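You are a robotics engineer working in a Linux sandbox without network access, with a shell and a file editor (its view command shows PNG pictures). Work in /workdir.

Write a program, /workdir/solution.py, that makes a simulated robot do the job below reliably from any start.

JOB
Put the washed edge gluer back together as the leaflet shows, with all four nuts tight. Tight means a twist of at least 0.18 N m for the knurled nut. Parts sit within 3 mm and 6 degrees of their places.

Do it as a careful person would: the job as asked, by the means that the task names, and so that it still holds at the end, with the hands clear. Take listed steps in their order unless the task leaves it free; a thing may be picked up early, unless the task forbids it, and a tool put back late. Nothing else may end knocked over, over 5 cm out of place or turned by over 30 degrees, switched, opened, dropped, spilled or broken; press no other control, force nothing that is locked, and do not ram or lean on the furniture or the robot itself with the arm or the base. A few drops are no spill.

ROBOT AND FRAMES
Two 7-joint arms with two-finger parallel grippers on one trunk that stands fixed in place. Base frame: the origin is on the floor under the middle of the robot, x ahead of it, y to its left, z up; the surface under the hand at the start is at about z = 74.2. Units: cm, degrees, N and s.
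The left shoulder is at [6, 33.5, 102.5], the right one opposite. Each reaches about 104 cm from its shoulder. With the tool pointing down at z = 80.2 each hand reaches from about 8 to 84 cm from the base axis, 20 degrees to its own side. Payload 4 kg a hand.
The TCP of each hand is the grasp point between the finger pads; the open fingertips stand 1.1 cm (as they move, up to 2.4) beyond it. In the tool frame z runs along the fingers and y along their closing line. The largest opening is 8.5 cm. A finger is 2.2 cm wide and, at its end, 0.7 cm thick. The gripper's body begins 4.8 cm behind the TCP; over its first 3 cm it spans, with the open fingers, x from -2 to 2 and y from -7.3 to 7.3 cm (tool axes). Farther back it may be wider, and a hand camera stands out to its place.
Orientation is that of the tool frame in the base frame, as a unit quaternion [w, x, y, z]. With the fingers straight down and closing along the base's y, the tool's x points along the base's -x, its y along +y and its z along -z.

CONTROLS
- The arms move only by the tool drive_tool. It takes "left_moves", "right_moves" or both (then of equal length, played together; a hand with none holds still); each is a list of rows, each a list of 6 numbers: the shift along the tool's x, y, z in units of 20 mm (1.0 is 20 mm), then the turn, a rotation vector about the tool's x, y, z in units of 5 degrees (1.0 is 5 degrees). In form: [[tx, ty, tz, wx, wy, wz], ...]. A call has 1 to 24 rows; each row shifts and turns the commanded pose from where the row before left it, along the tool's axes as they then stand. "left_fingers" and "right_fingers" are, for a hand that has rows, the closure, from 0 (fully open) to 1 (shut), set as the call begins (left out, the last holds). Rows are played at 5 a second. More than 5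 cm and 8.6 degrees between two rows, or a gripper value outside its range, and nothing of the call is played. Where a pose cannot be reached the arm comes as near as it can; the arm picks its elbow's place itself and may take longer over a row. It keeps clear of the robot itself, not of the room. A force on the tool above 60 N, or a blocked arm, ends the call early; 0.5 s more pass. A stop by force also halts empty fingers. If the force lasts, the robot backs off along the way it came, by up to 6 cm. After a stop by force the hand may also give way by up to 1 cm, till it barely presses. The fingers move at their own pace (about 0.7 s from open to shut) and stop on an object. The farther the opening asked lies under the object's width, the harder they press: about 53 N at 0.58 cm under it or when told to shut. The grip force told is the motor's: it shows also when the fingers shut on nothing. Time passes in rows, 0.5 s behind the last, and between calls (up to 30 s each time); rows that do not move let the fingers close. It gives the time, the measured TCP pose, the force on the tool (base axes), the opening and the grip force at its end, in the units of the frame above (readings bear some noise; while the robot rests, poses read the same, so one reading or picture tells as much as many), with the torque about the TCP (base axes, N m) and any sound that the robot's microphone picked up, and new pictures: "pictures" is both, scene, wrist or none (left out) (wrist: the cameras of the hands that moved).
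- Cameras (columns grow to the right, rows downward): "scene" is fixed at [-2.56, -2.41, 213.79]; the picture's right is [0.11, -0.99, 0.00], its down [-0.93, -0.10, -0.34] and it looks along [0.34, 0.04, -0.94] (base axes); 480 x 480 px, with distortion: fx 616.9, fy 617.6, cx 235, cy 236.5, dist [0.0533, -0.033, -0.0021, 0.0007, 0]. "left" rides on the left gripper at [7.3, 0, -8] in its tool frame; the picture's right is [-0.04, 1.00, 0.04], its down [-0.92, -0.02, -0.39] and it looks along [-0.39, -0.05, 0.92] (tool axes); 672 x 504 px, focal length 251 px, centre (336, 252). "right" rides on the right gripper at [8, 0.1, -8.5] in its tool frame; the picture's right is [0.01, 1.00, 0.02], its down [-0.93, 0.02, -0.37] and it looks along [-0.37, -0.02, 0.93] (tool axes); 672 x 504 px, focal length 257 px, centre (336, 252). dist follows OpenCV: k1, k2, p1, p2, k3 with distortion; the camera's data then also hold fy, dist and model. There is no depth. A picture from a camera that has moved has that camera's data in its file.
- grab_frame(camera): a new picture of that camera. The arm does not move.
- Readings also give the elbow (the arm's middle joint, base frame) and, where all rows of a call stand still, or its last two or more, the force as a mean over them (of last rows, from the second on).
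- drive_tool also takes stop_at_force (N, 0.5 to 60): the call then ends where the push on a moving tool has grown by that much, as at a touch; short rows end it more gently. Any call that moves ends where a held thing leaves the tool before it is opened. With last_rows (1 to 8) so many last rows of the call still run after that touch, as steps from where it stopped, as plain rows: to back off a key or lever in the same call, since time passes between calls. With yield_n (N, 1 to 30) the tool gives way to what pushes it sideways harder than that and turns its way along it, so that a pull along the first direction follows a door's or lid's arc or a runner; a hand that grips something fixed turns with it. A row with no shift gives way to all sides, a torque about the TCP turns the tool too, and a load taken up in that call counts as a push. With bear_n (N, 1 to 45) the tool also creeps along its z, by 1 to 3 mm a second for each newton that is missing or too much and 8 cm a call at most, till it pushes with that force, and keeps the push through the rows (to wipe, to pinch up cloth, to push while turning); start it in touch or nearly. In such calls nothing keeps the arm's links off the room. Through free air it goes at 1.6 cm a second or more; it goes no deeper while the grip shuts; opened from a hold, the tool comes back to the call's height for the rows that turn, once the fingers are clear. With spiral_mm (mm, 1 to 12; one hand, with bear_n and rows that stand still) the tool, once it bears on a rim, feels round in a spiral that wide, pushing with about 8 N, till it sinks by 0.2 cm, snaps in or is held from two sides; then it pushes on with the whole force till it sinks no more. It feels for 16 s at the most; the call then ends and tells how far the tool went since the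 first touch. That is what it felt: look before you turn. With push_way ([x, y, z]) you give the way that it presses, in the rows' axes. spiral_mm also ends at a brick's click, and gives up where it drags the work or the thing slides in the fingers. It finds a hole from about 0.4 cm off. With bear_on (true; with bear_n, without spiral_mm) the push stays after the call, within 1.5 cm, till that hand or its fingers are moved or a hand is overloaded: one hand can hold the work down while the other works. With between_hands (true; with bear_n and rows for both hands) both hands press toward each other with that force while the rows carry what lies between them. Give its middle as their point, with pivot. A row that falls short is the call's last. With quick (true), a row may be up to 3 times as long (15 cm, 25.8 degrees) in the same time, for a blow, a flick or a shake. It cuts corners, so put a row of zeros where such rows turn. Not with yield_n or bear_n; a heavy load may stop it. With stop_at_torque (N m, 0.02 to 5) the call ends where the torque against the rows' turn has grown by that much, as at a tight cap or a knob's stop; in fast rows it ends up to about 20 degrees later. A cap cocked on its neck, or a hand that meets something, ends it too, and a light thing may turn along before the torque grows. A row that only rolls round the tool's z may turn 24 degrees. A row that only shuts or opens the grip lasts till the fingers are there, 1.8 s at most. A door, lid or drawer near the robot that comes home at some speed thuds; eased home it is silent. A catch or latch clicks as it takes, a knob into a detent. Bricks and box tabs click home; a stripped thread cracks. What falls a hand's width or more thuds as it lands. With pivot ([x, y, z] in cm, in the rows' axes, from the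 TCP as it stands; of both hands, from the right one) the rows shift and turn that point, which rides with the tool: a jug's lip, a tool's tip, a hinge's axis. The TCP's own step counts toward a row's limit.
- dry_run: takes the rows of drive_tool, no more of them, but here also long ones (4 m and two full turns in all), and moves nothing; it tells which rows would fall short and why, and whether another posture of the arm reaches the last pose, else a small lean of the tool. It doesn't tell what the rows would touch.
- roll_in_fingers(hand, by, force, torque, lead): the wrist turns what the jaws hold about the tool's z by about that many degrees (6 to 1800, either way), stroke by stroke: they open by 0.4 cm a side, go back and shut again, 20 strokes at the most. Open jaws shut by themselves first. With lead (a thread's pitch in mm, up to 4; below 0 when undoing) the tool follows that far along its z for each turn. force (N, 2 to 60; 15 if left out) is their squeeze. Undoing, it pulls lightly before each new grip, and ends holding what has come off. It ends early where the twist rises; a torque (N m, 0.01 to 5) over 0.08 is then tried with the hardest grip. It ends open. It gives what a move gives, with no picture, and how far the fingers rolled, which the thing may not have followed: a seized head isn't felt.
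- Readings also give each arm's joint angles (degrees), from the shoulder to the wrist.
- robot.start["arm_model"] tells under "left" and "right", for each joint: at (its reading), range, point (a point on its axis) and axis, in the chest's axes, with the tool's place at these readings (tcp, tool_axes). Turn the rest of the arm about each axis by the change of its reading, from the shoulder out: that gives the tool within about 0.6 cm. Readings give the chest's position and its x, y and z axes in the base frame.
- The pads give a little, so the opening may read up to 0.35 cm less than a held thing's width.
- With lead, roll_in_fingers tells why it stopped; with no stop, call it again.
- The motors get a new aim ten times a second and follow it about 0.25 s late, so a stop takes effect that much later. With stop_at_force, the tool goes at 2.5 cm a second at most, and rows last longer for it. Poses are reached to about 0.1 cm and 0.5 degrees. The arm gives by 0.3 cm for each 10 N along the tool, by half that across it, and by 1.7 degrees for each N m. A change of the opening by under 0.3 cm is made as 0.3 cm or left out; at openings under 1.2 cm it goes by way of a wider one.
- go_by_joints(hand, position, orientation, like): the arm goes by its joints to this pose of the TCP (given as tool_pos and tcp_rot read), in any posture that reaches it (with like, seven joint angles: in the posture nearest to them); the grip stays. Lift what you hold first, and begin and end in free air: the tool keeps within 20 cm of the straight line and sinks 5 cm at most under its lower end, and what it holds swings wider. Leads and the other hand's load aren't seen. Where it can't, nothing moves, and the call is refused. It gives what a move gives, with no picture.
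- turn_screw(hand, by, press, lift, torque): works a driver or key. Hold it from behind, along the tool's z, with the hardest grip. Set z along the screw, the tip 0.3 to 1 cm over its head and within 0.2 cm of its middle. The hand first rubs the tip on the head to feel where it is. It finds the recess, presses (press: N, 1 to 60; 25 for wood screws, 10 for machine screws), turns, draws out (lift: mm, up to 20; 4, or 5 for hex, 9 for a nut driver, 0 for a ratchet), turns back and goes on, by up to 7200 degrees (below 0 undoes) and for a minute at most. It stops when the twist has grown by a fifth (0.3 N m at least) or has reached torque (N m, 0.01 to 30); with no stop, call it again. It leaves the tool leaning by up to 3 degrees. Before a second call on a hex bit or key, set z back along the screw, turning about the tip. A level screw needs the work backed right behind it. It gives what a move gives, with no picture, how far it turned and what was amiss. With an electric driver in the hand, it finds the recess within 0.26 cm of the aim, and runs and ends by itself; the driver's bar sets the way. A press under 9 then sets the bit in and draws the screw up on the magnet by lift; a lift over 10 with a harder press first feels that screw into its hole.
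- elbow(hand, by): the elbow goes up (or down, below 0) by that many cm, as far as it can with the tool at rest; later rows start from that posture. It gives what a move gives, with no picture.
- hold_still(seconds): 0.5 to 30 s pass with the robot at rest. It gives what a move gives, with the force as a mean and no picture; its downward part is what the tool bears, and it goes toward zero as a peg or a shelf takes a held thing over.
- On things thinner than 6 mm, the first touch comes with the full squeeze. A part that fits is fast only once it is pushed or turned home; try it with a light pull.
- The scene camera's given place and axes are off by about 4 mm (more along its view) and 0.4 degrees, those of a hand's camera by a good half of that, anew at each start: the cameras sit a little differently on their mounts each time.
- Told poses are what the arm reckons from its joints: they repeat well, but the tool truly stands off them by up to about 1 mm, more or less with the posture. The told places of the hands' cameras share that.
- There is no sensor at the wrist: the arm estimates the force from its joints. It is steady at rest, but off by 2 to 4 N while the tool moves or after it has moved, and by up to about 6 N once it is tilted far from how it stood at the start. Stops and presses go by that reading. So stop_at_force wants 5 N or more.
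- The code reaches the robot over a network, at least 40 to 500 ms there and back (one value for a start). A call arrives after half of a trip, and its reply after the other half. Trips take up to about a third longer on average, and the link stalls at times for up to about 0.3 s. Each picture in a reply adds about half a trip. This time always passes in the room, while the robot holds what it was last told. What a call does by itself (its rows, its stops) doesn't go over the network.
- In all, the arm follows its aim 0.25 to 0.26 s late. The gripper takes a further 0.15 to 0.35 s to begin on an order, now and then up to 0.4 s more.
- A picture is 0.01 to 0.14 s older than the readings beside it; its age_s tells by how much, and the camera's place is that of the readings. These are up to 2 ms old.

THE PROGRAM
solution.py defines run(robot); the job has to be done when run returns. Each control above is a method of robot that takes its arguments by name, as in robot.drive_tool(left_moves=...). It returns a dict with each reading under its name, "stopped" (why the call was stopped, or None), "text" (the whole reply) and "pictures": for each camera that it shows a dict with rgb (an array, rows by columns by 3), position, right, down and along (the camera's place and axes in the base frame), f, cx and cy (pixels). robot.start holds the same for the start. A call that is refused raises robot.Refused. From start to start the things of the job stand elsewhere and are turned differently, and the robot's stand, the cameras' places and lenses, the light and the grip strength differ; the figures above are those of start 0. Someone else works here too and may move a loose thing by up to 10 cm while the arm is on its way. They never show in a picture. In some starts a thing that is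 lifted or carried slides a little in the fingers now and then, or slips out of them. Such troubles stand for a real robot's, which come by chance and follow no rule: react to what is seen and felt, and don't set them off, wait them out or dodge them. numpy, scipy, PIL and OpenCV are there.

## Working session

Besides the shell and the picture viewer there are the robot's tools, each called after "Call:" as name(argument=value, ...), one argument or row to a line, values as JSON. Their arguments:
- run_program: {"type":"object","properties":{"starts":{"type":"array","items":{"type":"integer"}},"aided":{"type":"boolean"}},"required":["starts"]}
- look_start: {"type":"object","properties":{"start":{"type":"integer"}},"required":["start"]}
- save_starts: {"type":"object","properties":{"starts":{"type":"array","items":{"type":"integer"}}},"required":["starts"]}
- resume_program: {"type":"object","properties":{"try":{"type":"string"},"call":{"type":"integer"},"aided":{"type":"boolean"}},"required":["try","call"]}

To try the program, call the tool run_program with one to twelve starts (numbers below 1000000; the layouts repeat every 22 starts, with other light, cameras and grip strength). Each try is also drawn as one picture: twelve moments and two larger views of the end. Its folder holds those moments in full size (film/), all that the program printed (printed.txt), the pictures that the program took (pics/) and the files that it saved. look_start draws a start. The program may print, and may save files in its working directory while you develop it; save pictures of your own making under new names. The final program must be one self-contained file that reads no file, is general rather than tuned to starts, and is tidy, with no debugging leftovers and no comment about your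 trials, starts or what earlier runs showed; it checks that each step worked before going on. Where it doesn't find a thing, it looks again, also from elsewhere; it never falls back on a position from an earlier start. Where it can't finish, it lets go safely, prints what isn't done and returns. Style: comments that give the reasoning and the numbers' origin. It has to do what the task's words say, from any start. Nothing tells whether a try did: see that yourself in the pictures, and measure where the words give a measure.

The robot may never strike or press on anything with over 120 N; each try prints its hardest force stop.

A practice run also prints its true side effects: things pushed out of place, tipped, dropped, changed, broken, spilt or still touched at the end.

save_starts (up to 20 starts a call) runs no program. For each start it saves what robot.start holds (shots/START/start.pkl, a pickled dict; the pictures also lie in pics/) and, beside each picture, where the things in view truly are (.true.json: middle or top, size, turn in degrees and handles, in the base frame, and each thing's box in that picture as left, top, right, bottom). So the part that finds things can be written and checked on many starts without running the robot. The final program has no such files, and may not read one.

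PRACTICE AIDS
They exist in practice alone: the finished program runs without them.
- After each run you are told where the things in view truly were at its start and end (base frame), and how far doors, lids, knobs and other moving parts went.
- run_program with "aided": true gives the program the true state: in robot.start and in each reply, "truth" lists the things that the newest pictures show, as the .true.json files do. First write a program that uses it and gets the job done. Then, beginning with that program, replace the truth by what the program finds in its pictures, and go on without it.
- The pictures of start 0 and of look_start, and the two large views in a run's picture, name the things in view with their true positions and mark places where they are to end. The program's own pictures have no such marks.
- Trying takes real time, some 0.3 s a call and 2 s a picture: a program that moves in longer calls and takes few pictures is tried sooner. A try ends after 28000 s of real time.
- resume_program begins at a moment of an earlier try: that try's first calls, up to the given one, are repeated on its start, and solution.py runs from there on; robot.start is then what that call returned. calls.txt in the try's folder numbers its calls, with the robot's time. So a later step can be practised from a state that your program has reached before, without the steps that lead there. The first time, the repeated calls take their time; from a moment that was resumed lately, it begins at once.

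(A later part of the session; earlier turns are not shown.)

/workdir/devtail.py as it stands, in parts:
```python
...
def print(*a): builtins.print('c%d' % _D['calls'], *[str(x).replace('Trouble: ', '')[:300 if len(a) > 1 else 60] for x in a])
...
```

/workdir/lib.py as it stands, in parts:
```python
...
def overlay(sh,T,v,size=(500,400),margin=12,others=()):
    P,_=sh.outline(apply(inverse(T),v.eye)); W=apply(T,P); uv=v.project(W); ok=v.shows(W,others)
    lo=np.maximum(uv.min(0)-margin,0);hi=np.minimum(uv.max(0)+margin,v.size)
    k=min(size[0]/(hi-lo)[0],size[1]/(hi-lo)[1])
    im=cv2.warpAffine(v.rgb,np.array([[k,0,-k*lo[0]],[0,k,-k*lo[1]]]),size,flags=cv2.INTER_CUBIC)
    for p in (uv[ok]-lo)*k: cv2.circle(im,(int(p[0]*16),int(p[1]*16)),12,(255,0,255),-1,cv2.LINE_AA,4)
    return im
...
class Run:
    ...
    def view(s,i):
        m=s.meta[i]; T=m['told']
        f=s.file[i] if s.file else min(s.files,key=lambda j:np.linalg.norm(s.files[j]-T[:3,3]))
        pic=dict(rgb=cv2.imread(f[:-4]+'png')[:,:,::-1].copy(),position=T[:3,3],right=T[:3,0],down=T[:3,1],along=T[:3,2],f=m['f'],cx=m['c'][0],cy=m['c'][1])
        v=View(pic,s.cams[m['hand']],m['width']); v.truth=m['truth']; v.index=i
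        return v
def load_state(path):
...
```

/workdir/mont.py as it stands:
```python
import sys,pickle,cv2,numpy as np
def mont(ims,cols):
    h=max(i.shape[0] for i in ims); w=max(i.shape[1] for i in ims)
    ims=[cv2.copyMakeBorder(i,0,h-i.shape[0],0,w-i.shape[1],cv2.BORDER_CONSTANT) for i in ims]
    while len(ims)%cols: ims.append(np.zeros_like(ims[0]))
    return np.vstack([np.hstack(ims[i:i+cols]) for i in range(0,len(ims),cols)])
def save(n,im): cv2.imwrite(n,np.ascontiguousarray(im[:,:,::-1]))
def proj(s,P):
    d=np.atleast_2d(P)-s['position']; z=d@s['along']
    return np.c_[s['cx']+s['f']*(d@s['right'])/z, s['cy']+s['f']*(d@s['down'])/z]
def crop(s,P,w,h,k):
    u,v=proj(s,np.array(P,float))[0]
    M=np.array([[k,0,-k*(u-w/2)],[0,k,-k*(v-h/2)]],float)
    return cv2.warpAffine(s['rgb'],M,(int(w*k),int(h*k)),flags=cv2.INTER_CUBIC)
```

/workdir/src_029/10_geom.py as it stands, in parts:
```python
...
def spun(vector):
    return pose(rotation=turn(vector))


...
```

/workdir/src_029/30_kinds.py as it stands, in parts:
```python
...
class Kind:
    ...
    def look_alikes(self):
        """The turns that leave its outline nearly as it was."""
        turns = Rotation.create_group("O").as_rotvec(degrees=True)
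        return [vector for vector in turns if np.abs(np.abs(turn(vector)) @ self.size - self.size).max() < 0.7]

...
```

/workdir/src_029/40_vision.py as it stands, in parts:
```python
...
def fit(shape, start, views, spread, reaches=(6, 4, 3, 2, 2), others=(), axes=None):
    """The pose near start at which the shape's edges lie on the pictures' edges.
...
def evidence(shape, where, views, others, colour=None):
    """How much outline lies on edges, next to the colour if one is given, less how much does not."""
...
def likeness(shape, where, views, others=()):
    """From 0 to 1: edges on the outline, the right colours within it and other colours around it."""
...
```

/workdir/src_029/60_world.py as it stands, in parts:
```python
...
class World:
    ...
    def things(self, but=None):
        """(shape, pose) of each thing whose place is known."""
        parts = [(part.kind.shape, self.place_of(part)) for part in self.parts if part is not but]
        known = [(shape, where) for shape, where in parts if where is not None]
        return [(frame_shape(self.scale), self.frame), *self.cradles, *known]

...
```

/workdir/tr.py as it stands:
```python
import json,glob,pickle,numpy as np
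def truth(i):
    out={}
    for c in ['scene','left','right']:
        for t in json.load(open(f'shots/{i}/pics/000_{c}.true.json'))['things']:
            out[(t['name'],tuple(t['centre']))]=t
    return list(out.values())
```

Call:
run_program(
  starts=[46,49,54,55,56,57,58,59,60,62],
  aided=true,
)

```text
start 46: the program ran to its end; ended at 1846 s after 471 calls; force stops 0; side effects: none; picture: runs/036_start46/film.png
truly, at the start (base frame, cm): gluer frame middle [46.3, -1.1, 79.6], turned -79.0 degrees; glue pan middle [34.6, 13.2, 75.8], turned 67.0 degrees; glue roller middle [46.2, 24.9, 77.5], turned -97.0 degrees; pressure roller middle [28.7, 33.3, 75.7], turned 153.0 degrees; bearing block middle [61.6, 5.2, 76.1], turned 175.0 degrees; bearing cap middle [57.6, -12.5, 75.0], turned 113.0 degrees; bearing block middle [54.0, -20.6, 76.1], turned 162.0 degrees; bearing cap middle [61.8, -33.9, 75.0], turned 69.0 degrees; glue wiper middle [27.6, 24.2, 75.1], turned -39.0 degrees; feed table middle [30.3, -16.0, 74.7], turned 31.0 degrees; delivery table middle [30.8, -35.2, 74.7], turned -133.0 degrees; side guide middle [59.5, -23.6, 75.2], turned -144.0 degrees; knurled nut middle [64.1, -1.1, 74.9], turned 71.0 degrees; knurled nut middle [30.0, 7.1, 74.9], turned 107.0 degrees; knurled nut middle [43.8, -17.1, 74.9], turned -82.0 degrees; knurled nut middle [38.6, 29.6, 74.9], turned -66.0 degrees
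truly, at the end (base frame, cm): gluer frame middle [46.1, -1.1, 79.6], turned -81.0 degrees; glue pan middle [46.1, -1.1, 77.1], turned 99.0 degrees; glue roller middle [46.2, -1.8, 79.2], turned -81.0 degrees; pressure roller middle [46.1, -1.1, 82.8], turned 100.0 degrees; bearing block middle [45.1, 4.9, 81.0], turned -81.0 degrees; bearing cap middle [45.1, 4.9, 83.5], turned -80.0 degrees; bearing block middle [47.2, -7.1, 81.0], turned -81.0 degrees; bearing cap middle [47.1, -7.1, 83.5], turned -80.0 degrees; glue wiper middle [49.0, -0.6, 79.6], turned -81.0 degrees; feed table middle [40.2, -2.0, 80.9], turned -81.0 degrees; delivery table middle [52.3, -0.1, 80.9], turned -81.0 degrees; side guide middle [38.6, -0.4, 82.2], turned -81.0 degrees; knurled nut middle [49.6, -6.7, 84.8], turned 82.0 degrees; knurled nut middle [42.6, 4.5, 84.8], turned 41.0 degrees; knurled nut middle [44.6, -7.5, 84.8], turned -154.0 degrees; knurled nut middle [47.6, 5.4, 84.8], turned 113.0 degrees
c222 the knurled nut did not come up
c294 left on stud
c471 The gluer is put together and its four nuts are tight.

start 49: the program ran to its end; ended at 2071 s after 558 calls; force stops 0; side effects: none; picture: runs/036_start49/film.png
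truly, at the start (base frame, cm): gluer frame middle [56.9, 3.4, 79.3], turned -83.0 degrees; glue pan middle [38.4, -5.9, 75.7], turned 83.0 degrees; glue roller middle [40.3, 43.0, 76.4], turned -169.0 degrees; pressure roller middle [69.0, 32.0, 75.6], turned 87.0 degrees; bearing block middle [70.7, -11.8, 76.0], turned 6.0 degrees; bearing cap middle [69.1, -28.3, 74.9], turned 44.0 degrees; bearing block middle [70.1, -18.4, 76.0], turned 96.0 degrees; bearing cap middle [61.4, 37.1, 74.9], turned -108.0 degrees; glue wiper middle [38.5, 20.1, 75.0], turned 176.0 degrees; feed table middle [64.2, -37.2, 74.6], turned -146.0 degrees; delivery table middle [59.6, -11.2, 74.6], turned 98.0 degrees; side guide middle [48.6, -28.7, 75.1], turned 70.0 degrees; knurled nut middle [36.2, 13.1, 74.8], turned 120.0 degrees; knurled nut middle [53.7, 15.4, 74.8], turned 121.0 degrees; knurled nut middle [36.5, 5.5, 74.8], turned -27.0 degrees; knurled nut middle [42.5, -18.9, 74.8], turned -100.0 degrees
truly, at the end (base frame, cm): gluer frame middle [56.9, 3.4, 79.3], turned -83.0 degrees; glue pan middle [56.9, 3.4, 77.0], turned 97.0 degrees; glue roller middle [57.0, 2.7, 79.0], turned -83.0 degrees; pressure roller middle [56.9, 3.4, 82.4], turned -83.0 degrees; bearing block middle [56.2, 9.3, 80.7], turned -83.0 degrees; bearing cap middle [57.6, -2.4, 83.1], turned -83.0 degrees; bearing block middle [57.6, -2.5, 80.7], turned -83.0 degrees; bearing cap middle [56.2, 9.3, 83.1], turned -83.0 degrees; glue wiper middle [59.7, 3.8, 79.3], turned -83.0 degrees; feed table middle [51.1, 2.7, 80.6], turned -84.0 degrees; delivery table middle [62.9, 4.1, 80.6], turned -83.0 degrees; side guide middle [49.6, 4.4, 81.8], turned -84.0 degrees; knurled nut middle [58.6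, 9.6, 84.3], turned 44.0 degrees; knurled nut middle [60.0, -2.2, 84.3], turned -159.0 degrees; knurled nut middle [53.7, 9.0, 84.3], turned 103.0 degrees; knurled nut middle [55.1, -2.7, 84.3], turned 19.0 degrees
truly, parts that move: small blank side panel turns from 180 (shut) to 0 (open) degrees: -0 at the start, -0 to -0 on the way, -0 at the end
c181 stopped (right hand): the held thing left the tool; the comm
c345 left on stud
c558 The gluer is put together and its four nuts are tight.

start 54: the program ran to its end; ended at 1941 s after 464 calls; force stops 0; side effects: none; picture: runs/036_start54/film.png
truly, at the start (base frame, cm): gluer frame middle [54.9, -3.4, 79.1], turned -81.0 degrees; glue pan middle [34.6, 2.4, 75.4], turned -168.0 degrees; glue roller middle [47.7, 24.0, 76.2], turned 82.0 degrees; pressure roller middle [39.8, 16.9, 75.3], turned -99.0 degrees; bearing block middle [62.1, -22.7, 75.7], turned 142.0 degrees; bearing cap middle [50.2, -20.5, 74.6], turned -6.0 degrees; bearing block middle [67.3, -15.6, 75.7], turned 173.0 degrees; bearing cap middle [43.4, -35.6, 74.6], turned -102.0 degrees; glue wiper middle [65.5, 9.0, 74.7], turned -16.0 degrees; feed table middle [40.7, -16.8, 74.3], turned 174.0 degrees; delivery table middle [61.0, -32.1, 74.3], turned 62.0 degrees; side guide middle [35.0, 19.3, 74.8], turned -58.0 degrees; knurled nut middle [34.8, -22.8, 74.5], turned 132.0 degrees; knurled nut middle [45.7, -26.3, 74.5], turned -94.0 degrees; knurled nut middle [38.2, -39.9, 74.5], turned -119.0 degrees; knurled nut middle [35.4, -29.8, 74.5], turned -108.0 degrees
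truly, at the end (base frame, cm): gluer frame middle [54.9, -3.4, 79.1], turned -81.0 degrees; glue pan middle [55.0, -3.4, 76.7], turned -81.0 degrees; glue roller middle [55.1, -4.2, 78.7], turned -81.0 degrees; pressure roller middle [55.0, -3.5, 82.2], turned -81.0 degrees; bearing block middle [55.8, -9.3, 80.5], turned -82.0 degrees; bearing cap middle [55.9, -9.3, 82.9], turned 99.0 degrees; bearing block middle [54.0, 2.5, 80.5], turned -81.0 degrees; bearing cap middle [54.1, 2.5, 82.9], turned -81.0 degrees; glue wiper middle [57.8, -3.0, 79.1], turned -81.0 degrees; feed table middle [49.1, -4.3, 80.4], turned -81.0 degrees; delivery table middle [61.0, -2.4, 80.4], turned -82.0 degrees; side guide middle [47.6, -2.7, 81.6], turned 99.0 degrees; knurled nut middle [58.3, -9.0, 84.2], turned -32.0 degrees; knurled nut middle [53.4, -9.7, 84.2], turned 103.0 degrees; knurled nut middle [56.5, 2.8, 84.2], turned -91.0 degrees; knurled nut middle [51.6, 2.1, 84.2], turned -93.0 degrees
c180 the fingers missed the bearing cap
c288 left on stud
c464 The gluer is put together and its four nuts are tight.

start 55: the program ran to its end; ended at 1904 s after 471 calls; force stops 0; side effects: none; picture: runs/036_start55/film.png
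truly, at the start (base frame, cm): gluer frame middle [44.0, 5.2, 79.2], turned 153.0 degrees; glue pan middle [31.5, 14.0, 75.4], turned -126.0 degrees; glue roller middle [32.1, 33.0, 76.2], turned 150.0 degrees; pressure roller middle [64.7, 26.7, 75.3], turned -15.0 degrees; bearing block middle [60.8, 8.7, 75.7], turned 41.0 degrees; bearing cap middle [30.8, -23.9, 74.6], turned -166.0 degrees; bearing block middle [50.0, -25.3, 75.7], turned 21.0 degrees; bearing cap middle [39.8, -28.1, 74.6], turned -96.0 degrees; glue wiper middle [24.7, 15.2, 74.7], turned -108.0 degrees; feed table middle [44.4, -18.9, 74.3], turned -17.0 degrees; delivery table middle [47.7, -41.6, 74.3], turned -5.0 degrees; side guide middle [55.5, -30.5, 74.8], turned -64.0 degrees; knurled nut middle [60.6, -5.7, 74.5], turned -158.0 degrees; knurled nut middle [30.6, -11.2, 74.5], turned 2.0 degrees; knurled nut middle [28.6, -2.2, 74.5], turned 103.0 degrees; knurled nut middle [52.3, -16.7, 74.5], turned 69.0 degrees
truly, at the end (base frame, cm): gluer frame middle [44.0, 5.2, 79.2], turned 153.0 degrees; glue pan middle [44.0, 5.2, 76.7], turned 153.0 degrees; glue roller middle [43.4, 5.5, 78.9], turned 153.0 degrees; pressure roller middle [44.0, 5.2, 82.5], turned -27.0 degrees; bearing block middle [49.5, 2.4, 80.7], turned 153.0 degrees; bearing cap middle [38.4, 8.0, 83.2], turned -27.0 degrees; bearing block middle [38.4, 8.0, 80.7], turned 152.0 degrees; bearing cap middle [49.5, 2.4, 83.2], turned -27.0 degrees; glue wiper middle [42.7, 2.4, 79.2], turned 153.0 degrees; feed table middle [46.8, 10.6, 80.6], turned 153.0 degrees; delivery table middle [41.1, -0.6, 80.6], turned 153.0 degrees; side guide middle [49.1, 11.0, 81.9], turned -27.0 degrees; knurled nut middle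 [50.7, 4.7, 84.5], turned -15.0 degrees; knurled nut middle [39.6, 10.3, 84.5], turned -67.0 degrees; knurled nut middle [48.4, 0.1, 84.5], turned -15.0 degrees; knurled nut middle [37.3, 5.7, 84.5], turned 0.0 degrees
c161 the fingers missed the pressure roller
c294 left on stud
c471 The gluer is put together and its four nuts are tight.

start 56: the program ran to its end; ended at 2413 s after 642 calls; force stops 0; side effects: none; picture: runs/036_start56/film.png
truly, at the start (base frame, cm): gluer frame middle [58.7, -1.0, 80.2], turned 92.0 degrees; glue pan middle [37.3, 15.7, 76.3], turned 84.0 degrees; glue roller middle [58.7, 21.8, 77.6], turned -172.0 degrees; pressure roller middle [46.2, 32.8, 76.5], turned 105.0 degrees; bearing block middle [71.4, -17.7, 76.6], turned -81.0 degrees; bearing cap middle [46.4, 18.1, 75.5], turned 151.0 degrees; bearing block middle [67.9, -35.2, 76.6], turned 50.0 degrees; bearing cap middle [46.9, -38.1, 75.5], turned 4.0 degrees; glue wiper middle [42.9, 34.5, 75.6], turned 52.0 degrees; feed table middle [41.7, -9.6, 75.2], turned 140.0 degrees; delivery table middle [47.8, -21.3, 75.2], turned 63.0 degrees; side guide middle [61.1, -24.9, 75.7], turned -150.0 degrees; knurled nut middle [52.8, -15.3, 75.4], turned 49.0 degrees; knurled nut middle [58.7, -32.3, 75.4], turned -160.0 degrees; knurled nut middle [37.6, 6.1, 75.4], turned -24.0 degrees; knurled nut middle [43.2, -1.8, 75.4], turned -84.0 degrees
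truly, at the end (base frame, cm): gluer frame middle [58.7, -1.0, 80.2], turned 92.0 degrees; glue pan middle [58.7, -1.0, 77.7], turned -87.0 degrees; glue roller middle [58.7, -0.2, 79.9], turned 92.0 degrees; pressure roller middle [58.7, -1.0, 83.5], turned -88.0 degrees; bearing block middle [58.5, 5.2, 81.7], turned -88.0 degrees; bearing cap middle [58.5, 5.2, 84.2], turned -88.0 degrees; bearing block middle [58.9, -7.2, 81.7], turned 92.0 degrees; bearing cap middle [59.0, -7.2, 84.2], turned 92.0 degrees; glue wiper middle [55.7, -1.1, 80.2], turned 92.0 degrees; feed table middle [64.9, -0.8, 81.6], turned 92.0 degrees; delivery table middle [52.2, -1.2, 81.6], turned 92.0 degrees; side guide middle [66.3, -2.7, 82.9], turned -88.0 degrees; knurled nut middle [61.6, -7.2, 85.5], turned -139.0 degrees; knurled nut middle [61.1, 5.3, 85.5], turned 15.0 degrees; small blank side panel middle [48.2, 49.1, 78.7], turned to -0.0 degrees (shut 180.0, open 0.0); glue applicator middle [58.6, 41.7, 82.1], turned -85.0 degrees
truly, parts that move: small blank side panel turns from 180 (shut) to 0 (open) degrees: -0 at the start, -0 to -0 on the way, -0 at the end
c88 the glue wiper lies the other way round
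c114 the fingers did not get round the glue wiper
c143 the fingers missed the glue wiper
c172 the fingers missed the glue wiper
c201 the fingers missed the glue wiper
c230 the fingers missed the glue wiper
c318 the pressure roller is no longer where it was
c455 left on stud
c642 The gluer is put together and its four nuts are tight.

start 57: the program ran to its end; ended at 2006 s after 480 calls; force stops 0; side effects: none; picture: runs/036_start57/film.png
truly, at the start (base frame, cm): gluer frame middle [51.4, -0.9, 78.2], turned -101.0 degrees; glue pan middle [46.2, 19.6, 74.6], turned 97.0 degrees; glue roller middle [65.6, 19.2, 76.3], turned -101.0 degrees; pressure roller middle [75.0, 8.6, 74.5], turned 34.0 degrees; bearing block middle [68.5, -6.1, 74.9], turned -81.0 degrees; bearing cap middle [75.5, 0.1, 73.8], turned 7.0 degrees; bearing block middle [70.8, -13.6, 74.9], turned 163.0 degrees; bearing cap middle [60.6, -30.9, 73.8], turned 162.0 degrees; glue wiper middle [65.5, -29.2, 73.9], turned -122.0 degrees; feed table middle [51.6, -26.4, 73.6], turned -100.0 degrees; delivery table middle [47.2, -37.9, 73.6], turned 79.0 degrees; side guide middle [43.3, -31.1, 74.0], turned -120.0 degrees; knurled nut middle [55.1, -19.5, 73.7], turned 124.0 degrees; knurled nut middle [54.5, 22.3, 73.7], turned -50.0 degrees; knurled nut middle [77.9, -21.7, 73.7], turned 82.0 degrees; knurled nut middle [57.5, -43.2, 73.7], turned 81.0 degrees
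truly, at the end (base frame, cm): gluer frame middle [51.4, -0.8, 78.2], turned -101.0 degrees; glue pan middle [51.4, -0.8, 75.9], turned 79.0 degrees; glue roller middle [51.3, -1.6, 77.9], turned -101.0 degrees; pressure roller middle [51.4, -0.9, 81.3], turned 79.0 degrees; bearing block middle [50.3, -6.6, 79.6], turned 79.0 degrees; bearing cap middle [50.2, -6.5, 82.0], turned 79.0 degrees; bearing block middle [52.6, 4.9, 79.6], turned -101.0 degrees; bearing cap middle [52.5, 4.9, 82.0], turned -101.0 degrees; glue wiper middle [54.2, -1.4, 78.2], turned -101.0 degrees; feed table middle [45.8, 0.3, 79.5], turned -102.0 degrees; delivery table middle [57.5, -2.0, 79.5], turned -101.0 degrees; side guide middle [44.8, 2.3, 80.7], turned 79.0 degrees; knurled nut middle [47.9, -6.1, 83.2], turned -42.0 degrees; knurled nut middle [52.6, -7.1, 83.2], turned 147.0 degrees; knurled nut middle [54.9, 4.4, 83.2], turned 85.0 degrees; knurled nut middle [50.2, 5.4, 83.2], turned -52.0 degrees
c264 left on stud
c480 The gluer is put together and its four nuts are tight.

start 58: the program ran to its end; ended at 1826 s after 466 calls; force stops 0; side effects: none; picture: runs/036_start58/film.png
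truly, at the start (base frame, cm): gluer frame middle [61.2, -4.9, 78.2], turned -85.0 degrees; glue pan middle [57.0, 19.5, 74.6], turned 103.0 degrees; glue roller middle [65.5, 22.4, 76.3], turned -102.0 degrees; pressure roller middle [48.5, 33.6, 74.5], turned -33.0 degrees; bearing block middle [55.2, -32.6, 74.9], turned 134.0 degrees; bearing cap middle [44.9, -32.5, 73.9], turned 162.0 degrees; bearing block middle [62.0, -46.5, 74.9], turned 44.0 degrees; bearing cap middle [38.7, -1.0, 73.9], turned 162.0 degrees; glue wiper middle [58.2, 8.8, 73.9], turned 161.0 degrees; feed table middle [40.9, -16.4, 73.6], turned 133.0 degrees; delivery table middle [37.3, -34.0, 73.6], turned -93.0 degrees; side guide middle [50.8, -16.3, 74.0], turned 87.0 degrees; knurled nut middle [65.4, -21.4, 73.8], turned 168.0 degrees; knurled nut middle [70.8, -15.4, 73.8], turned -21.0 degrees; knurled nut middle [47.1, -8.0, 73.8], turned -15.0 degrees; knurled nut middle [37.9, -26.6, 73.8], turned -69.0 degrees
truly, at the end (base frame, cm): gluer frame middle [61.2, -4.9, 78.2], turned -85.0 degrees; glue pan middle [61.2, -4.9, 75.9], turned 95.0 degrees; glue roller middle [61.3, -5.6, 77.9], turned -85.0 degrees; pressure roller middle [61.3, -4.9, 81.3], turned -85.0 degrees; bearing block middle [61.7, -10.7, 79.6], turned -85.0 degrees; bearing cap middle [60.8, 0.9, 82.0], turned -85.0 degrees; bearing block middle [60.7, 0.9, 79.6], turned -85.0 degrees; bearing cap middle [61.8, -10.7, 82.0], turned -85.0 degrees; glue wiper middle [64.1, -4.7, 78.2], turned -85.0 degrees; feed table middle [55.5, -5.4, 79.5], turned -85.0 degrees; delivery table middle [67.3, -4.4, 79.5], turned -85.0 degrees; side guide middle [54.2, -3.7, 80.7], turned -85.0 degrees; knurled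 nut middle [58.3, 0.7, 83.2], turned -68.0 degrees; knurled nut middle [64.1, -10.5, 83.2], turned 111.0 degrees; knurled nut middle [59.4, -10.9, 83.2], turned 91.0 degrees; knurled nut middle [63.1, 1.1, 83.2], turned 40.0 degrees
c263 left on stud
c354 the fingers missed the knurled nut
c466 The gluer is put together and its four nuts are tight.

start 59: the program ran to its end; ended at 2055 s after 565 calls; force stops 0; side effects: none; picture: runs/036_start59/film.png
truly, at the start (base frame, cm): gluer frame middle [57.6, 8.4, 78.1], turned -92.0 degrees; glue pan middle [35.2, 20.0, 74.4], turned -176.0 degrees; glue roller middle [38.5, 31.2, 75.2], turned -13.0 degrees; pressure roller middle [60.2, 27.4, 76.1], turned -89.0 degrees; bearing block middle [36.7, 6.4, 74.7], turned 96.0 degrees; bearing cap middle [57.9, -27.9, 73.7], turned -34.0 degrees; bearing block middle [58.8, -13.3, 74.7], turned -51.0 degrees; bearing cap middle [40.8, 13.8, 73.7], turned -85.0 degrees; glue wiper middle [72.9, -9.6, 73.8], turned -61.0 degrees; feed table middle [36.6, -6.2, 73.4], turned -91.0 degrees; delivery table middle [43.7, -18.8, 73.4], turned -158.0 degrees; side guide middle [66.5, 24.4, 73.9], turned -160.0 degrees; knurled nut middle [47.6, -8.7, 73.6], turned -105.0 degrees; knurled nut middle [40.0, -34.4, 73.6], turned 4.0 degrees; knurled nut middle [65.7, -8.1, 73.6], turned 68.0 degrees; knurled nut middle [76.6, -28.1, 73.6], turned 179.0 degrees
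truly, at the end (base frame, cm): gluer frame middle [57.6, 8.4, 78.1], turned -92.0 degrees; glue pan middle [57.6, 8.5, 75.7], turned 89.0 degrees; glue roller middle [57.6, 7.8, 77.8], turned -92.0 degrees; pressure roller middle [57.6, 8.5, 81.2], turned 88.0 degrees; bearing block middle [57.8, 14.3, 79.5], turned -92.0 degrees; bearing cap middle [57.4, 2.6, 81.9], turned 88.0 degrees; bearing block middle [57.4, 2.6, 79.5], turned 88.0 degrees; bearing cap middle [57.8, 14.4, 81.9], turned 88.0 degrees; glue wiper middle [60.5, 8.4, 78.1], turned -92.0 degrees; feed table middle [51.9, 8.6, 79.4], turned -92.0 degrees; delivery table middle [63.8, 8.3, 79.4], turned -91.0 degrees; side guide middle [50.6, 10.5, 80.6], turned 88.0 degrees; knurled nut middle [55.0, 2.6, 83.1], turned 158.0 degrees; knurled nut middle [59.9, 2.5, 83.1], turned 121.0 degrees; knurled nut middle [60.2, 14.2, 83.1], turned 142.0 degrees; knurled nut middle [55.4, 14.4, 83.1], turned 118.0 degrees
c210 the pressure roller does not sit right
c324 left on stud
c502 the feed table did not come up
c565 The gluer is put together and its four nuts are tight.

start 60: the program ran to its end; ended at 1992 s after 479 calls; force stops 0; side effects: none; picture: runs/036_start60/film.png
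truly, at the start (base frame, cm): gluer frame middle [52.3, -3.0, 79.8], turned -97.0 degrees; glue pan middle [38.1, 11.0, 76.1], turned 173.0 degrees; glue roller middle [61.2, 19.1, 77.3], turned -120.0 degrees; pressure roller middle [34.0, 25.1, 76.0], turned 157.0 degrees; bearing block middle [31.9, 1.3, 76.5], turned 39.0 degrees; bearing cap middle [60.2, -36.2, 75.4], turned 141.0 degrees; bearing block middle [57.5, -21.6, 76.5], turned -45.0 degrees; bearing cap middle [42.6, -34.3, 75.4], turned 129.0 degrees; glue wiper middle [34.2, 20.2, 75.5], turned 9.0 degrees; feed table middle [38.3, -48.5, 75.1], turned -13.0 degrees; delivery table middle [44.5, -17.9, 75.1], turned -140.0 degrees; side guide middle [45.7, 15.9, 75.6], turned -67.0 degrees; knurled nut middle [65.4, -5.8, 75.3], turned 84.0 degrees; knurled nut middle [45.7, -28.6, 75.3], turned -75.0 degrees; knurled nut middle [34.1, -16.4, 75.3], turned -61.0 degrees; knurled nut middle [33.6, -27.3, 75.3], turned 156.0 degrees
truly, at the end (base frame, cm): gluer frame middle [52.3, -3.0, 79.8], turned -97.0 degrees; glue pan middle [52.3, -2.9, 77.5], turned 83.0 degrees; glue roller middle [52.2, -3.7, 79.5], turned -97.0 degrees; pressure roller middle [52.3, -3.0, 83.0], turned 83.0 degrees; bearing block middle [51.6, -8.9, 81.3], turned 83.0 degrees; bearing cap middle [51.5, -8.8, 83.6], turned -97.0 degrees; bearing block middle [53.0, 3.0, 81.3], turned 83.0 degrees; bearing cap middle [52.9, 2.9, 83.6], turned 83.0 degrees; glue wiper middle [55.2, -3.3, 79.8], turned -97.0 degrees; feed table middle [46.6, -2.2, 81.1], turned -97.0 degrees; delivery table middle [58.4, -3.7, 81.1], turned -97.0 degrees; side guide middle [45.4, -0.4, 82.4], turned 83.0 degrees; knurled nut middle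 [54.0, -9.2, 84.9], turned -78.0 degrees; knurled nut middle [55.4, 2.6, 84.9], turned -166.0 degrees; knurled nut middle [49.2, -8.6, 84.9], turned -135.0 degrees; knurled nut middle [50.6, 3.2, 84.9], turned 70.0 degrees
c186 the fingers missed the bearing cap
c305 left on stud
c479 The gluer is put together and its four nuts are tight.

start 62: the program ran to its end; ended at 2543 s after 661 calls; force stops 0; side effects: none; picture: runs/036_start62/film.png
truly, at the start (base frame, cm): gluer frame middle [63.9, 1.4, 78.7], turned -72.0 degrees; glue pan middle [44.4, 0.0, 74.9], turned -84.0 degrees; glue roller middle [44.1, 17.5, 75.6], turned 176.0 degrees; pressure roller middle [51.8, 36.8, 74.8], turned -55.0 degrees; bearing block middle [42.8, -15.1, 75.2], turned -75.0 degrees; bearing cap middle [48.3, 25.0, 74.1], turned 80.0 degrees; bearing block middle [67.5, -28.4, 75.2], turned -80.0 degrees; bearing cap middle [62.6, -34.7, 74.1], turned -99.0 degrees; glue wiper middle [75.9, -25.3, 74.2], turned 112.0 degrees; feed table middle [47.3, -38.9, 73.8], turned 151.0 degrees; delivery table middle [48.4, -24.7, 73.8], turned -86.0 degrees; side guide middle [61.0, -39.1, 74.3], turned 94.0 degrees; knurled nut middle [71.0, -17.8, 74.0], turned 38.0 degrees; knurled nut middle [42.1, 33.7, 74.0], turned 144.0 degrees; knurled nut middle [60.3, -24.2, 74.0], turned 79.0 degrees; knurled nut middle [65.4, -18.4, 74.0], turned 97.0 degrees
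truly, at the end (base frame, cm): gluer frame middle [63.9, 1.5, 78.7], turned -72.0 degrees; glue pan middle [63.9, 1.5, 76.2], turned -72.0 degrees; glue roller middle [64.1, 0.8, 78.3], turned -71.0 degrees; pressure roller middle [63.9, 1.5, 81.8], turned -72.0 degrees; bearing block middle [65.9, -4.2, 80.1], turned 108.0 degrees; bearing cap middle [62.0, 7.2, 82.5], turned -71.0 degrees; bearing block middle [62.0, 7.2, 80.1], turned 109.0 degrees; bearing cap middle [65.8, -4.3, 82.5], turned 108.0 degrees; glue wiper middle [66.7, 2.5, 78.6], turned -71.0 degrees; feed table middle [58.3, -0.4, 80.0], turned -71.0 degrees; delivery table middle [70.0, 3.5, 80.0], turned -71.0 degrees; side guide middle [56.4, 1.0, 81.2], turned -71.0 degrees; knurled nut middle [68.2, -3.5, 83.8], turned -117.0 degrees; knurled nut middle [64.4, 8.0, 83.8], turned 39.0 degrees; knurled nut middle [63.5, -5.1, 83.8], turned 94.0 degrees; knurled nut middle [59.6, 6.4, 83.8], turned 92.0 degrees
truly, parts that move: small blank side panel turns from 180 (shut) to 0 (open) degrees: -0 at the start, -0 to -0 on the way, -0 at the end
c117 the glue roller is not in sight
c205 the fingers missed the glue wiper
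c373 stopped in row 5 (right hand): the held thing left the tool;
c447 left on stud
c599 stopped (right hand): the held thing left the tool; the comm
c661 The gluer is put together and its four nuts are tight.
```

```bash
cd /workdir; cp -r src src_036; grep -h " thread " runs/036*/log.txt | awk '{print $6,$8}' | tr -d ']' | tr '\n' ';'; echo; grep -h "True" runs/036*/log.txt | grep " roll" | cut -d' ' -f8- | cut -c1-110 | sort | uniq -c | sort -rn | head -8; echo; awk '$1=="c79",$1=="c275"' runs/036_start56/log.txt | head -5; grep -n "glue wiper" runs/036_start56/log.txt | head -1; sed -n '/plan glue wiper/,/check.*#/p' runs/036_start56/log.txt | grep -v checkpoint | cut -c1-170 | head -75
```

```text
0.26 0.00;0.23 0.00;0.27 0.00;0.24 0.00;0.22 0.01;0.21 0.00;0.27 0.00;0.45 0.00;0.31 0.00;0.31 0.00;0.22 0.00;0.50 0.00;0.38 0.00;0.38 0.01;0.31 0.00;0.34 0.00;0.43 0.00;0.32 0.01;0.21 0.01;0.27 0.00;0.48 0.00;0.43 0.00;0.39 0.00;0.31 0.00;0.25 0.01;0.23 0.00;0.13 0.00;0.25 0.00;0.20 0.00;0.20 0.00;0.24 0.00;0.11 0.00;0.27 0.00;0.33 0.00;0.18 0.00;0.40 0.00;0.35 0.00;0.33 0.00;0.43 0.00;0.43 0.00;
     22 1.00 True the twist at the wrist rose to the torque asked for
      6 2.00 True the twist at the wrist rose to the torque asked for
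      5 10.00 True the twist at the wrist rose to the torque asked for
      2 90.00 True None
      2 11.00 True the twist at the wrist rose to the torque asked for
      1 7.00 True the twist at the wrist rose to the torque asked for
      1 61.00 True the twist at the wrist rose to the torque asked for
      1 20.00 True the twist at the wrist rose to the torque asked for

c79 235s  seated [-0.01 -0.02 -0.06] [2.00 -0.90 0.90]
c84 242s  frame [-0.00 -0.01 -0.06] 0.06 0.62 #11
c84 242s  check  [0.04 0.01 -0.00] 0.06 0.81 vs truth [0.07 0.04 -0.12] yaw 92 tilt 9 #12
c84 242s --- checkpoint, real 369 s
c84 242s plan glue wiper 49.35 left <[4.07 -0.00 2.65] yaw 180.0 tilt 180.0> 
16:c41 100s found glue wiper 0.79 <[42.73 34.70 75.62] yaw -128.0 tilt 0.0> vs truth [-0.41 0.38 0.02] yaw 52 tilt 0
c84 242s plan glue wiper 49.35 left <[4.07 -0.00 2.65] yaw 180.0 tilt 180.0> 
c88 259s take glue wiper left moved [0.08 0.13] like 0.82 vs truth [-0.38 0.46 0.02] yaw 52 tilt 0 #13
c88 259s  way_round [36 95]
c88 259s TROUBLE the glue wiper lies the other way round
c95 270s found glue wiper 0.86 <[42.73 34.71 75.62] yaw 52.0 tilt 0.0> vs truth [0.06 0.03 0.02] yaw 52 tilt 0
c107 310s  way_round [190 359 246 322 12 -67 23 -88]
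c107 310s inspect glue wiper 0.89 <[42.76 34.76 75.54] yaw -128.2 tilt 178.3> vs truth [0.09 0.08 -0.05] yaw 52 tilt 0 #14
c107 310s plan glue wiper 335.71 left <[-3.76 -0.29 -1.80] yaw 0.0 tilt 0.0> [DETOUR <[79.00 34.00 76.02] yaw -39.6 tilt 180.0>]
c112 324s take glue wiper left moved [0.08 0.16] like 0.91 vs truth [0.01 0.07 0.02] yaw 52 tilt 0 #15
c114 329s  down [0.12 0.05 3.00]
c114 329s TROUBLE the fingers did not get round the glue wiper
c121 343s found glue wiper 0.89 <[42.41 34.56 75.62] yaw 52.8 tilt 0.0> vs truth [-0.05 -0.02 0.02] yaw 53 tilt 0
c133 383s  way_round [107 363 241 315 13 -50 49 -141]
c133 383s inspect glue wiper 0.89 <[42.44 34.60 75.51] yaw -127.3 tilt 178.5> vs truth [0.07 0.13 -0.08] yaw 53 tilt 0 #16
c133 383s plan glue wiper 34.66 left <[3.76 -0.29 -1.80] yaw 180.0 tilt 0.0> [DETOUR <[73.00 31.00 76.02] yaw 38.7 tilt 180.0>]
c138 406s take glue wiper left moved [0.02 0.37] like 0.91 vs truth [0.05 0.13 0.02] yaw 53 tilt 0 #17
c140 412s  down [-0.01 0.07 0.08]
c141 414s  width 1.01 1.54 46.90
c143 419s TROUBLE the fingers missed the glue wiper
c150 430s found glue wiper 0.89 <[42.65 34.41 75.62] yaw -127.3 tilt 180.0> vs truth [0.08 0.03 0.02] yaw 53 tilt 0
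c162 469s  way_round [236 312 117 353 -133 41 -69 -45]
c162 469s inspect glue wiper 0.88 <[42.67 34.43 75.51] yaw -127.5 tilt 178.5> vs truth [0.10 0.05 -0.08] yaw 53 tilt 0 #18
c162 469s plan glue wiper 31.14 left <[3.76 -0.29 -1.80] yaw 180.0 tilt 0.0> [DETOUR <[37.00 28.00 76.02] yaw 89.0 tilt 180.0>]
c167 493s take glue wiper left moved [0.06 0.51] like 0.91 vs truth [0.06 0.08 0.02] yaw 53 tilt 0 #19
c169 498s  down [-0.00 -0.02 0.04]
c170 500s  width 1.01 1.54 46.50
c172 505s TROUBLE the fingers missed the glue wiper
c179 516s found glue wiper 0.88 <[43.11 34.12 75.62] yaw 53.3 tilt 0.0> vs truth [0.04 0.04 0.02] yaw 53 tilt 0
c191 554s  way_round [94 330 208 296 -27 -77 33 -102]
c191 554s inspect glue wiper 0.89 <[43.12 34.16 75.50] yaw -126.7 tilt 179.6> vs truth [0.05 0.08 -0.10] yaw 53 tilt 0 #20
c191 554s plan glue wiper 59.97 left <[3.76 -0.29 -1.80] yaw 180.0 tilt 0.0> [DETOUR <[73.00 31.00 76.02] yaw -66.9 tilt 180.0>]
c196 578s take glue wiper left moved [0.02 0.39] like 0.91 vs truth [0.05 0.07 0.02] yaw 53 tilt 0 #21
c198 583s  down [0.02 -0.01 0.14]
c199 585s  width 1.01 1.54 47.10
c201 590s TROUBLE the fingers missed the glue wiper
c208 601s found glue wiper 0.84 <[43.38 33.91 75.62] yaw 53.9 tilt 0.0> vs truth [0.02 0.04 0.02] yaw 54 tilt 0
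c220 640s  way_round [-12 254 134 238 -56 -108 -9 -110]
c220 640s tumbled [0.52 0.52 0.56 0.68 0.69 0.73] <[43.33 33.96 75.47] yaw 54.0 tilt 2.9> vs truth [-0.03 0.09 -0.14] yaw 54 tilt 0
c220 640s  way_round [-9 252 123 232 -54 -89 -47 -165]
c220 640s inspect glue wiper 0.84 <[43.39 33.93 75.50] yaw -126.4 tilt 178.9> vs truth [0.03 0.05 -0.10] yaw 54 tilt 0 #22
c220 640s plan glue wiper 34.59 left <[3.76 -0.29 -1.80] yaw 180.0 tilt 0.0> [DETOUR <[37.00 25.00 76.02] yaw 110.7 tilt 180.0>]
c225 676s take glue wiper left moved [0.05 0.39] like 0.85 vs truth [0.04 0.10 0.02] yaw 54 tilt 0 #23
c227 681s  down [-0.07 -0.03 0.08]
c228 684s  width 1.01 1.54 46.60
c230 688s TROUBLE the fingers missed the glue wiper
c237 699s found glue wiper 0.82 <[43.66 33.74 75.62] yaw 53.8 tilt 0.0> vs truth [-0.00 0.07 0.02] yaw 53 tilt 0
c249 739s  way_round [-34 214 81 222 -116 -111 -57 -119]
c249 739s inspect glue wiper 0.86 <[43.64 33.79 75.51] yaw 53.6 tilt 1.2> vs truth [-0.02 0.12 -0.10] yaw 53 tilt 0 #24
c249 739s plan glue wiper 52.29 left <[-4.07 0.00 2.65] yaw 0.0 tilt 180.0> 
c254 758s take glue wiper left moved [0.04 0.30] like 0.82 vs truth [0.01 0.12 0.02] yaw 53 tilt 0 #25
c254 758s  way_round [40 -13]
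c256 763s  down [-0.03 -0.05 -0.01]
c257 766s  width 1.01 0.95 46.60
c258 766s  held kept [0.01 0.04 0.06] 0.17 [0.74 0.69 0.62] like 0.78 w 0.06 vs truth [0.05 0.11 -0.03] yaw 54 tilt 0 #26
c259 770s  lifted [-0.30 1.00 -2.10]
c259 770s  carry 16.74
c263 778s  held kept [0.00 0.01 0.03] 0.12 [0.84 0.79 0.75] like 0.91 w 0.06 vs truth [0.11 0.07 -0.02] yaw 93 tilt 0 #27
c263 778s  frame [0.02 -0.01 -0.01] 0.00 0.75 #28
c265 786s  seated [-0.04 -0.06 0.03] [-0.50 0.70 6.60]
c270 792s  frame [0.02 -0.03 0.00] 0.03 0.65 #29
c270 792s  check  [-0.06 0.01 0.16] 0.28 0.92 vs truth [0.10 0.04 0.10] yaw 92 tilt 0 #30
```

```bash
cd /workdir && cat > q.py <<'E'
from lib import *
R=Run('036_start56'); n,tag,T,idx=[s for s in R.shots if s[0]==16][0]
ks=[k for k in R.meta if 121<k<=133]; V=[R.view(k) for k in ks]; K=R.kinds['glue wiper']
w,arms=load_state(sorted(glob.glob('runs/036_start56/state_11*.pkl'))[0]); O=w.things()
ims=[]
print([np.round(v) for v in K.look_alikes()])
for S in (T,T@spun(180*Y)):
    S=fit(K.shape,S,V,[.5]*3+[5]*3,others=O,axes=S); print([evidence(K.shape,S,[v],O,'blue') for v in V],[evidence(K.shape,S,[v],O) for v in V],likeness(K.shape,S,V,O))
    ims+=[overlay(K.shape,S,v,(600,450),others=O)[:,:,::-1] for v in V]
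cv2.imwrite('v/c.png',mont(ims,3))
E
python q.py
```

```text
[array([180.,   0.,   0.]), array([  0., 180.,   0.]), array([  0.,   0., 180.]), array([0., 0., 0.]), array([90.,  0.,  0.]), array([-90.,   0.,   0.]), array([  0., 127., 127.]), array([  -0.,  127., -127.])]
[44.5, 72.5, 86.5] [72.0, 85.0, 89.0] 0.8896423443230788
[86.5, 9.5, 89.0] [99.0, 17.0, 89.0] 0.8958376004511863
```

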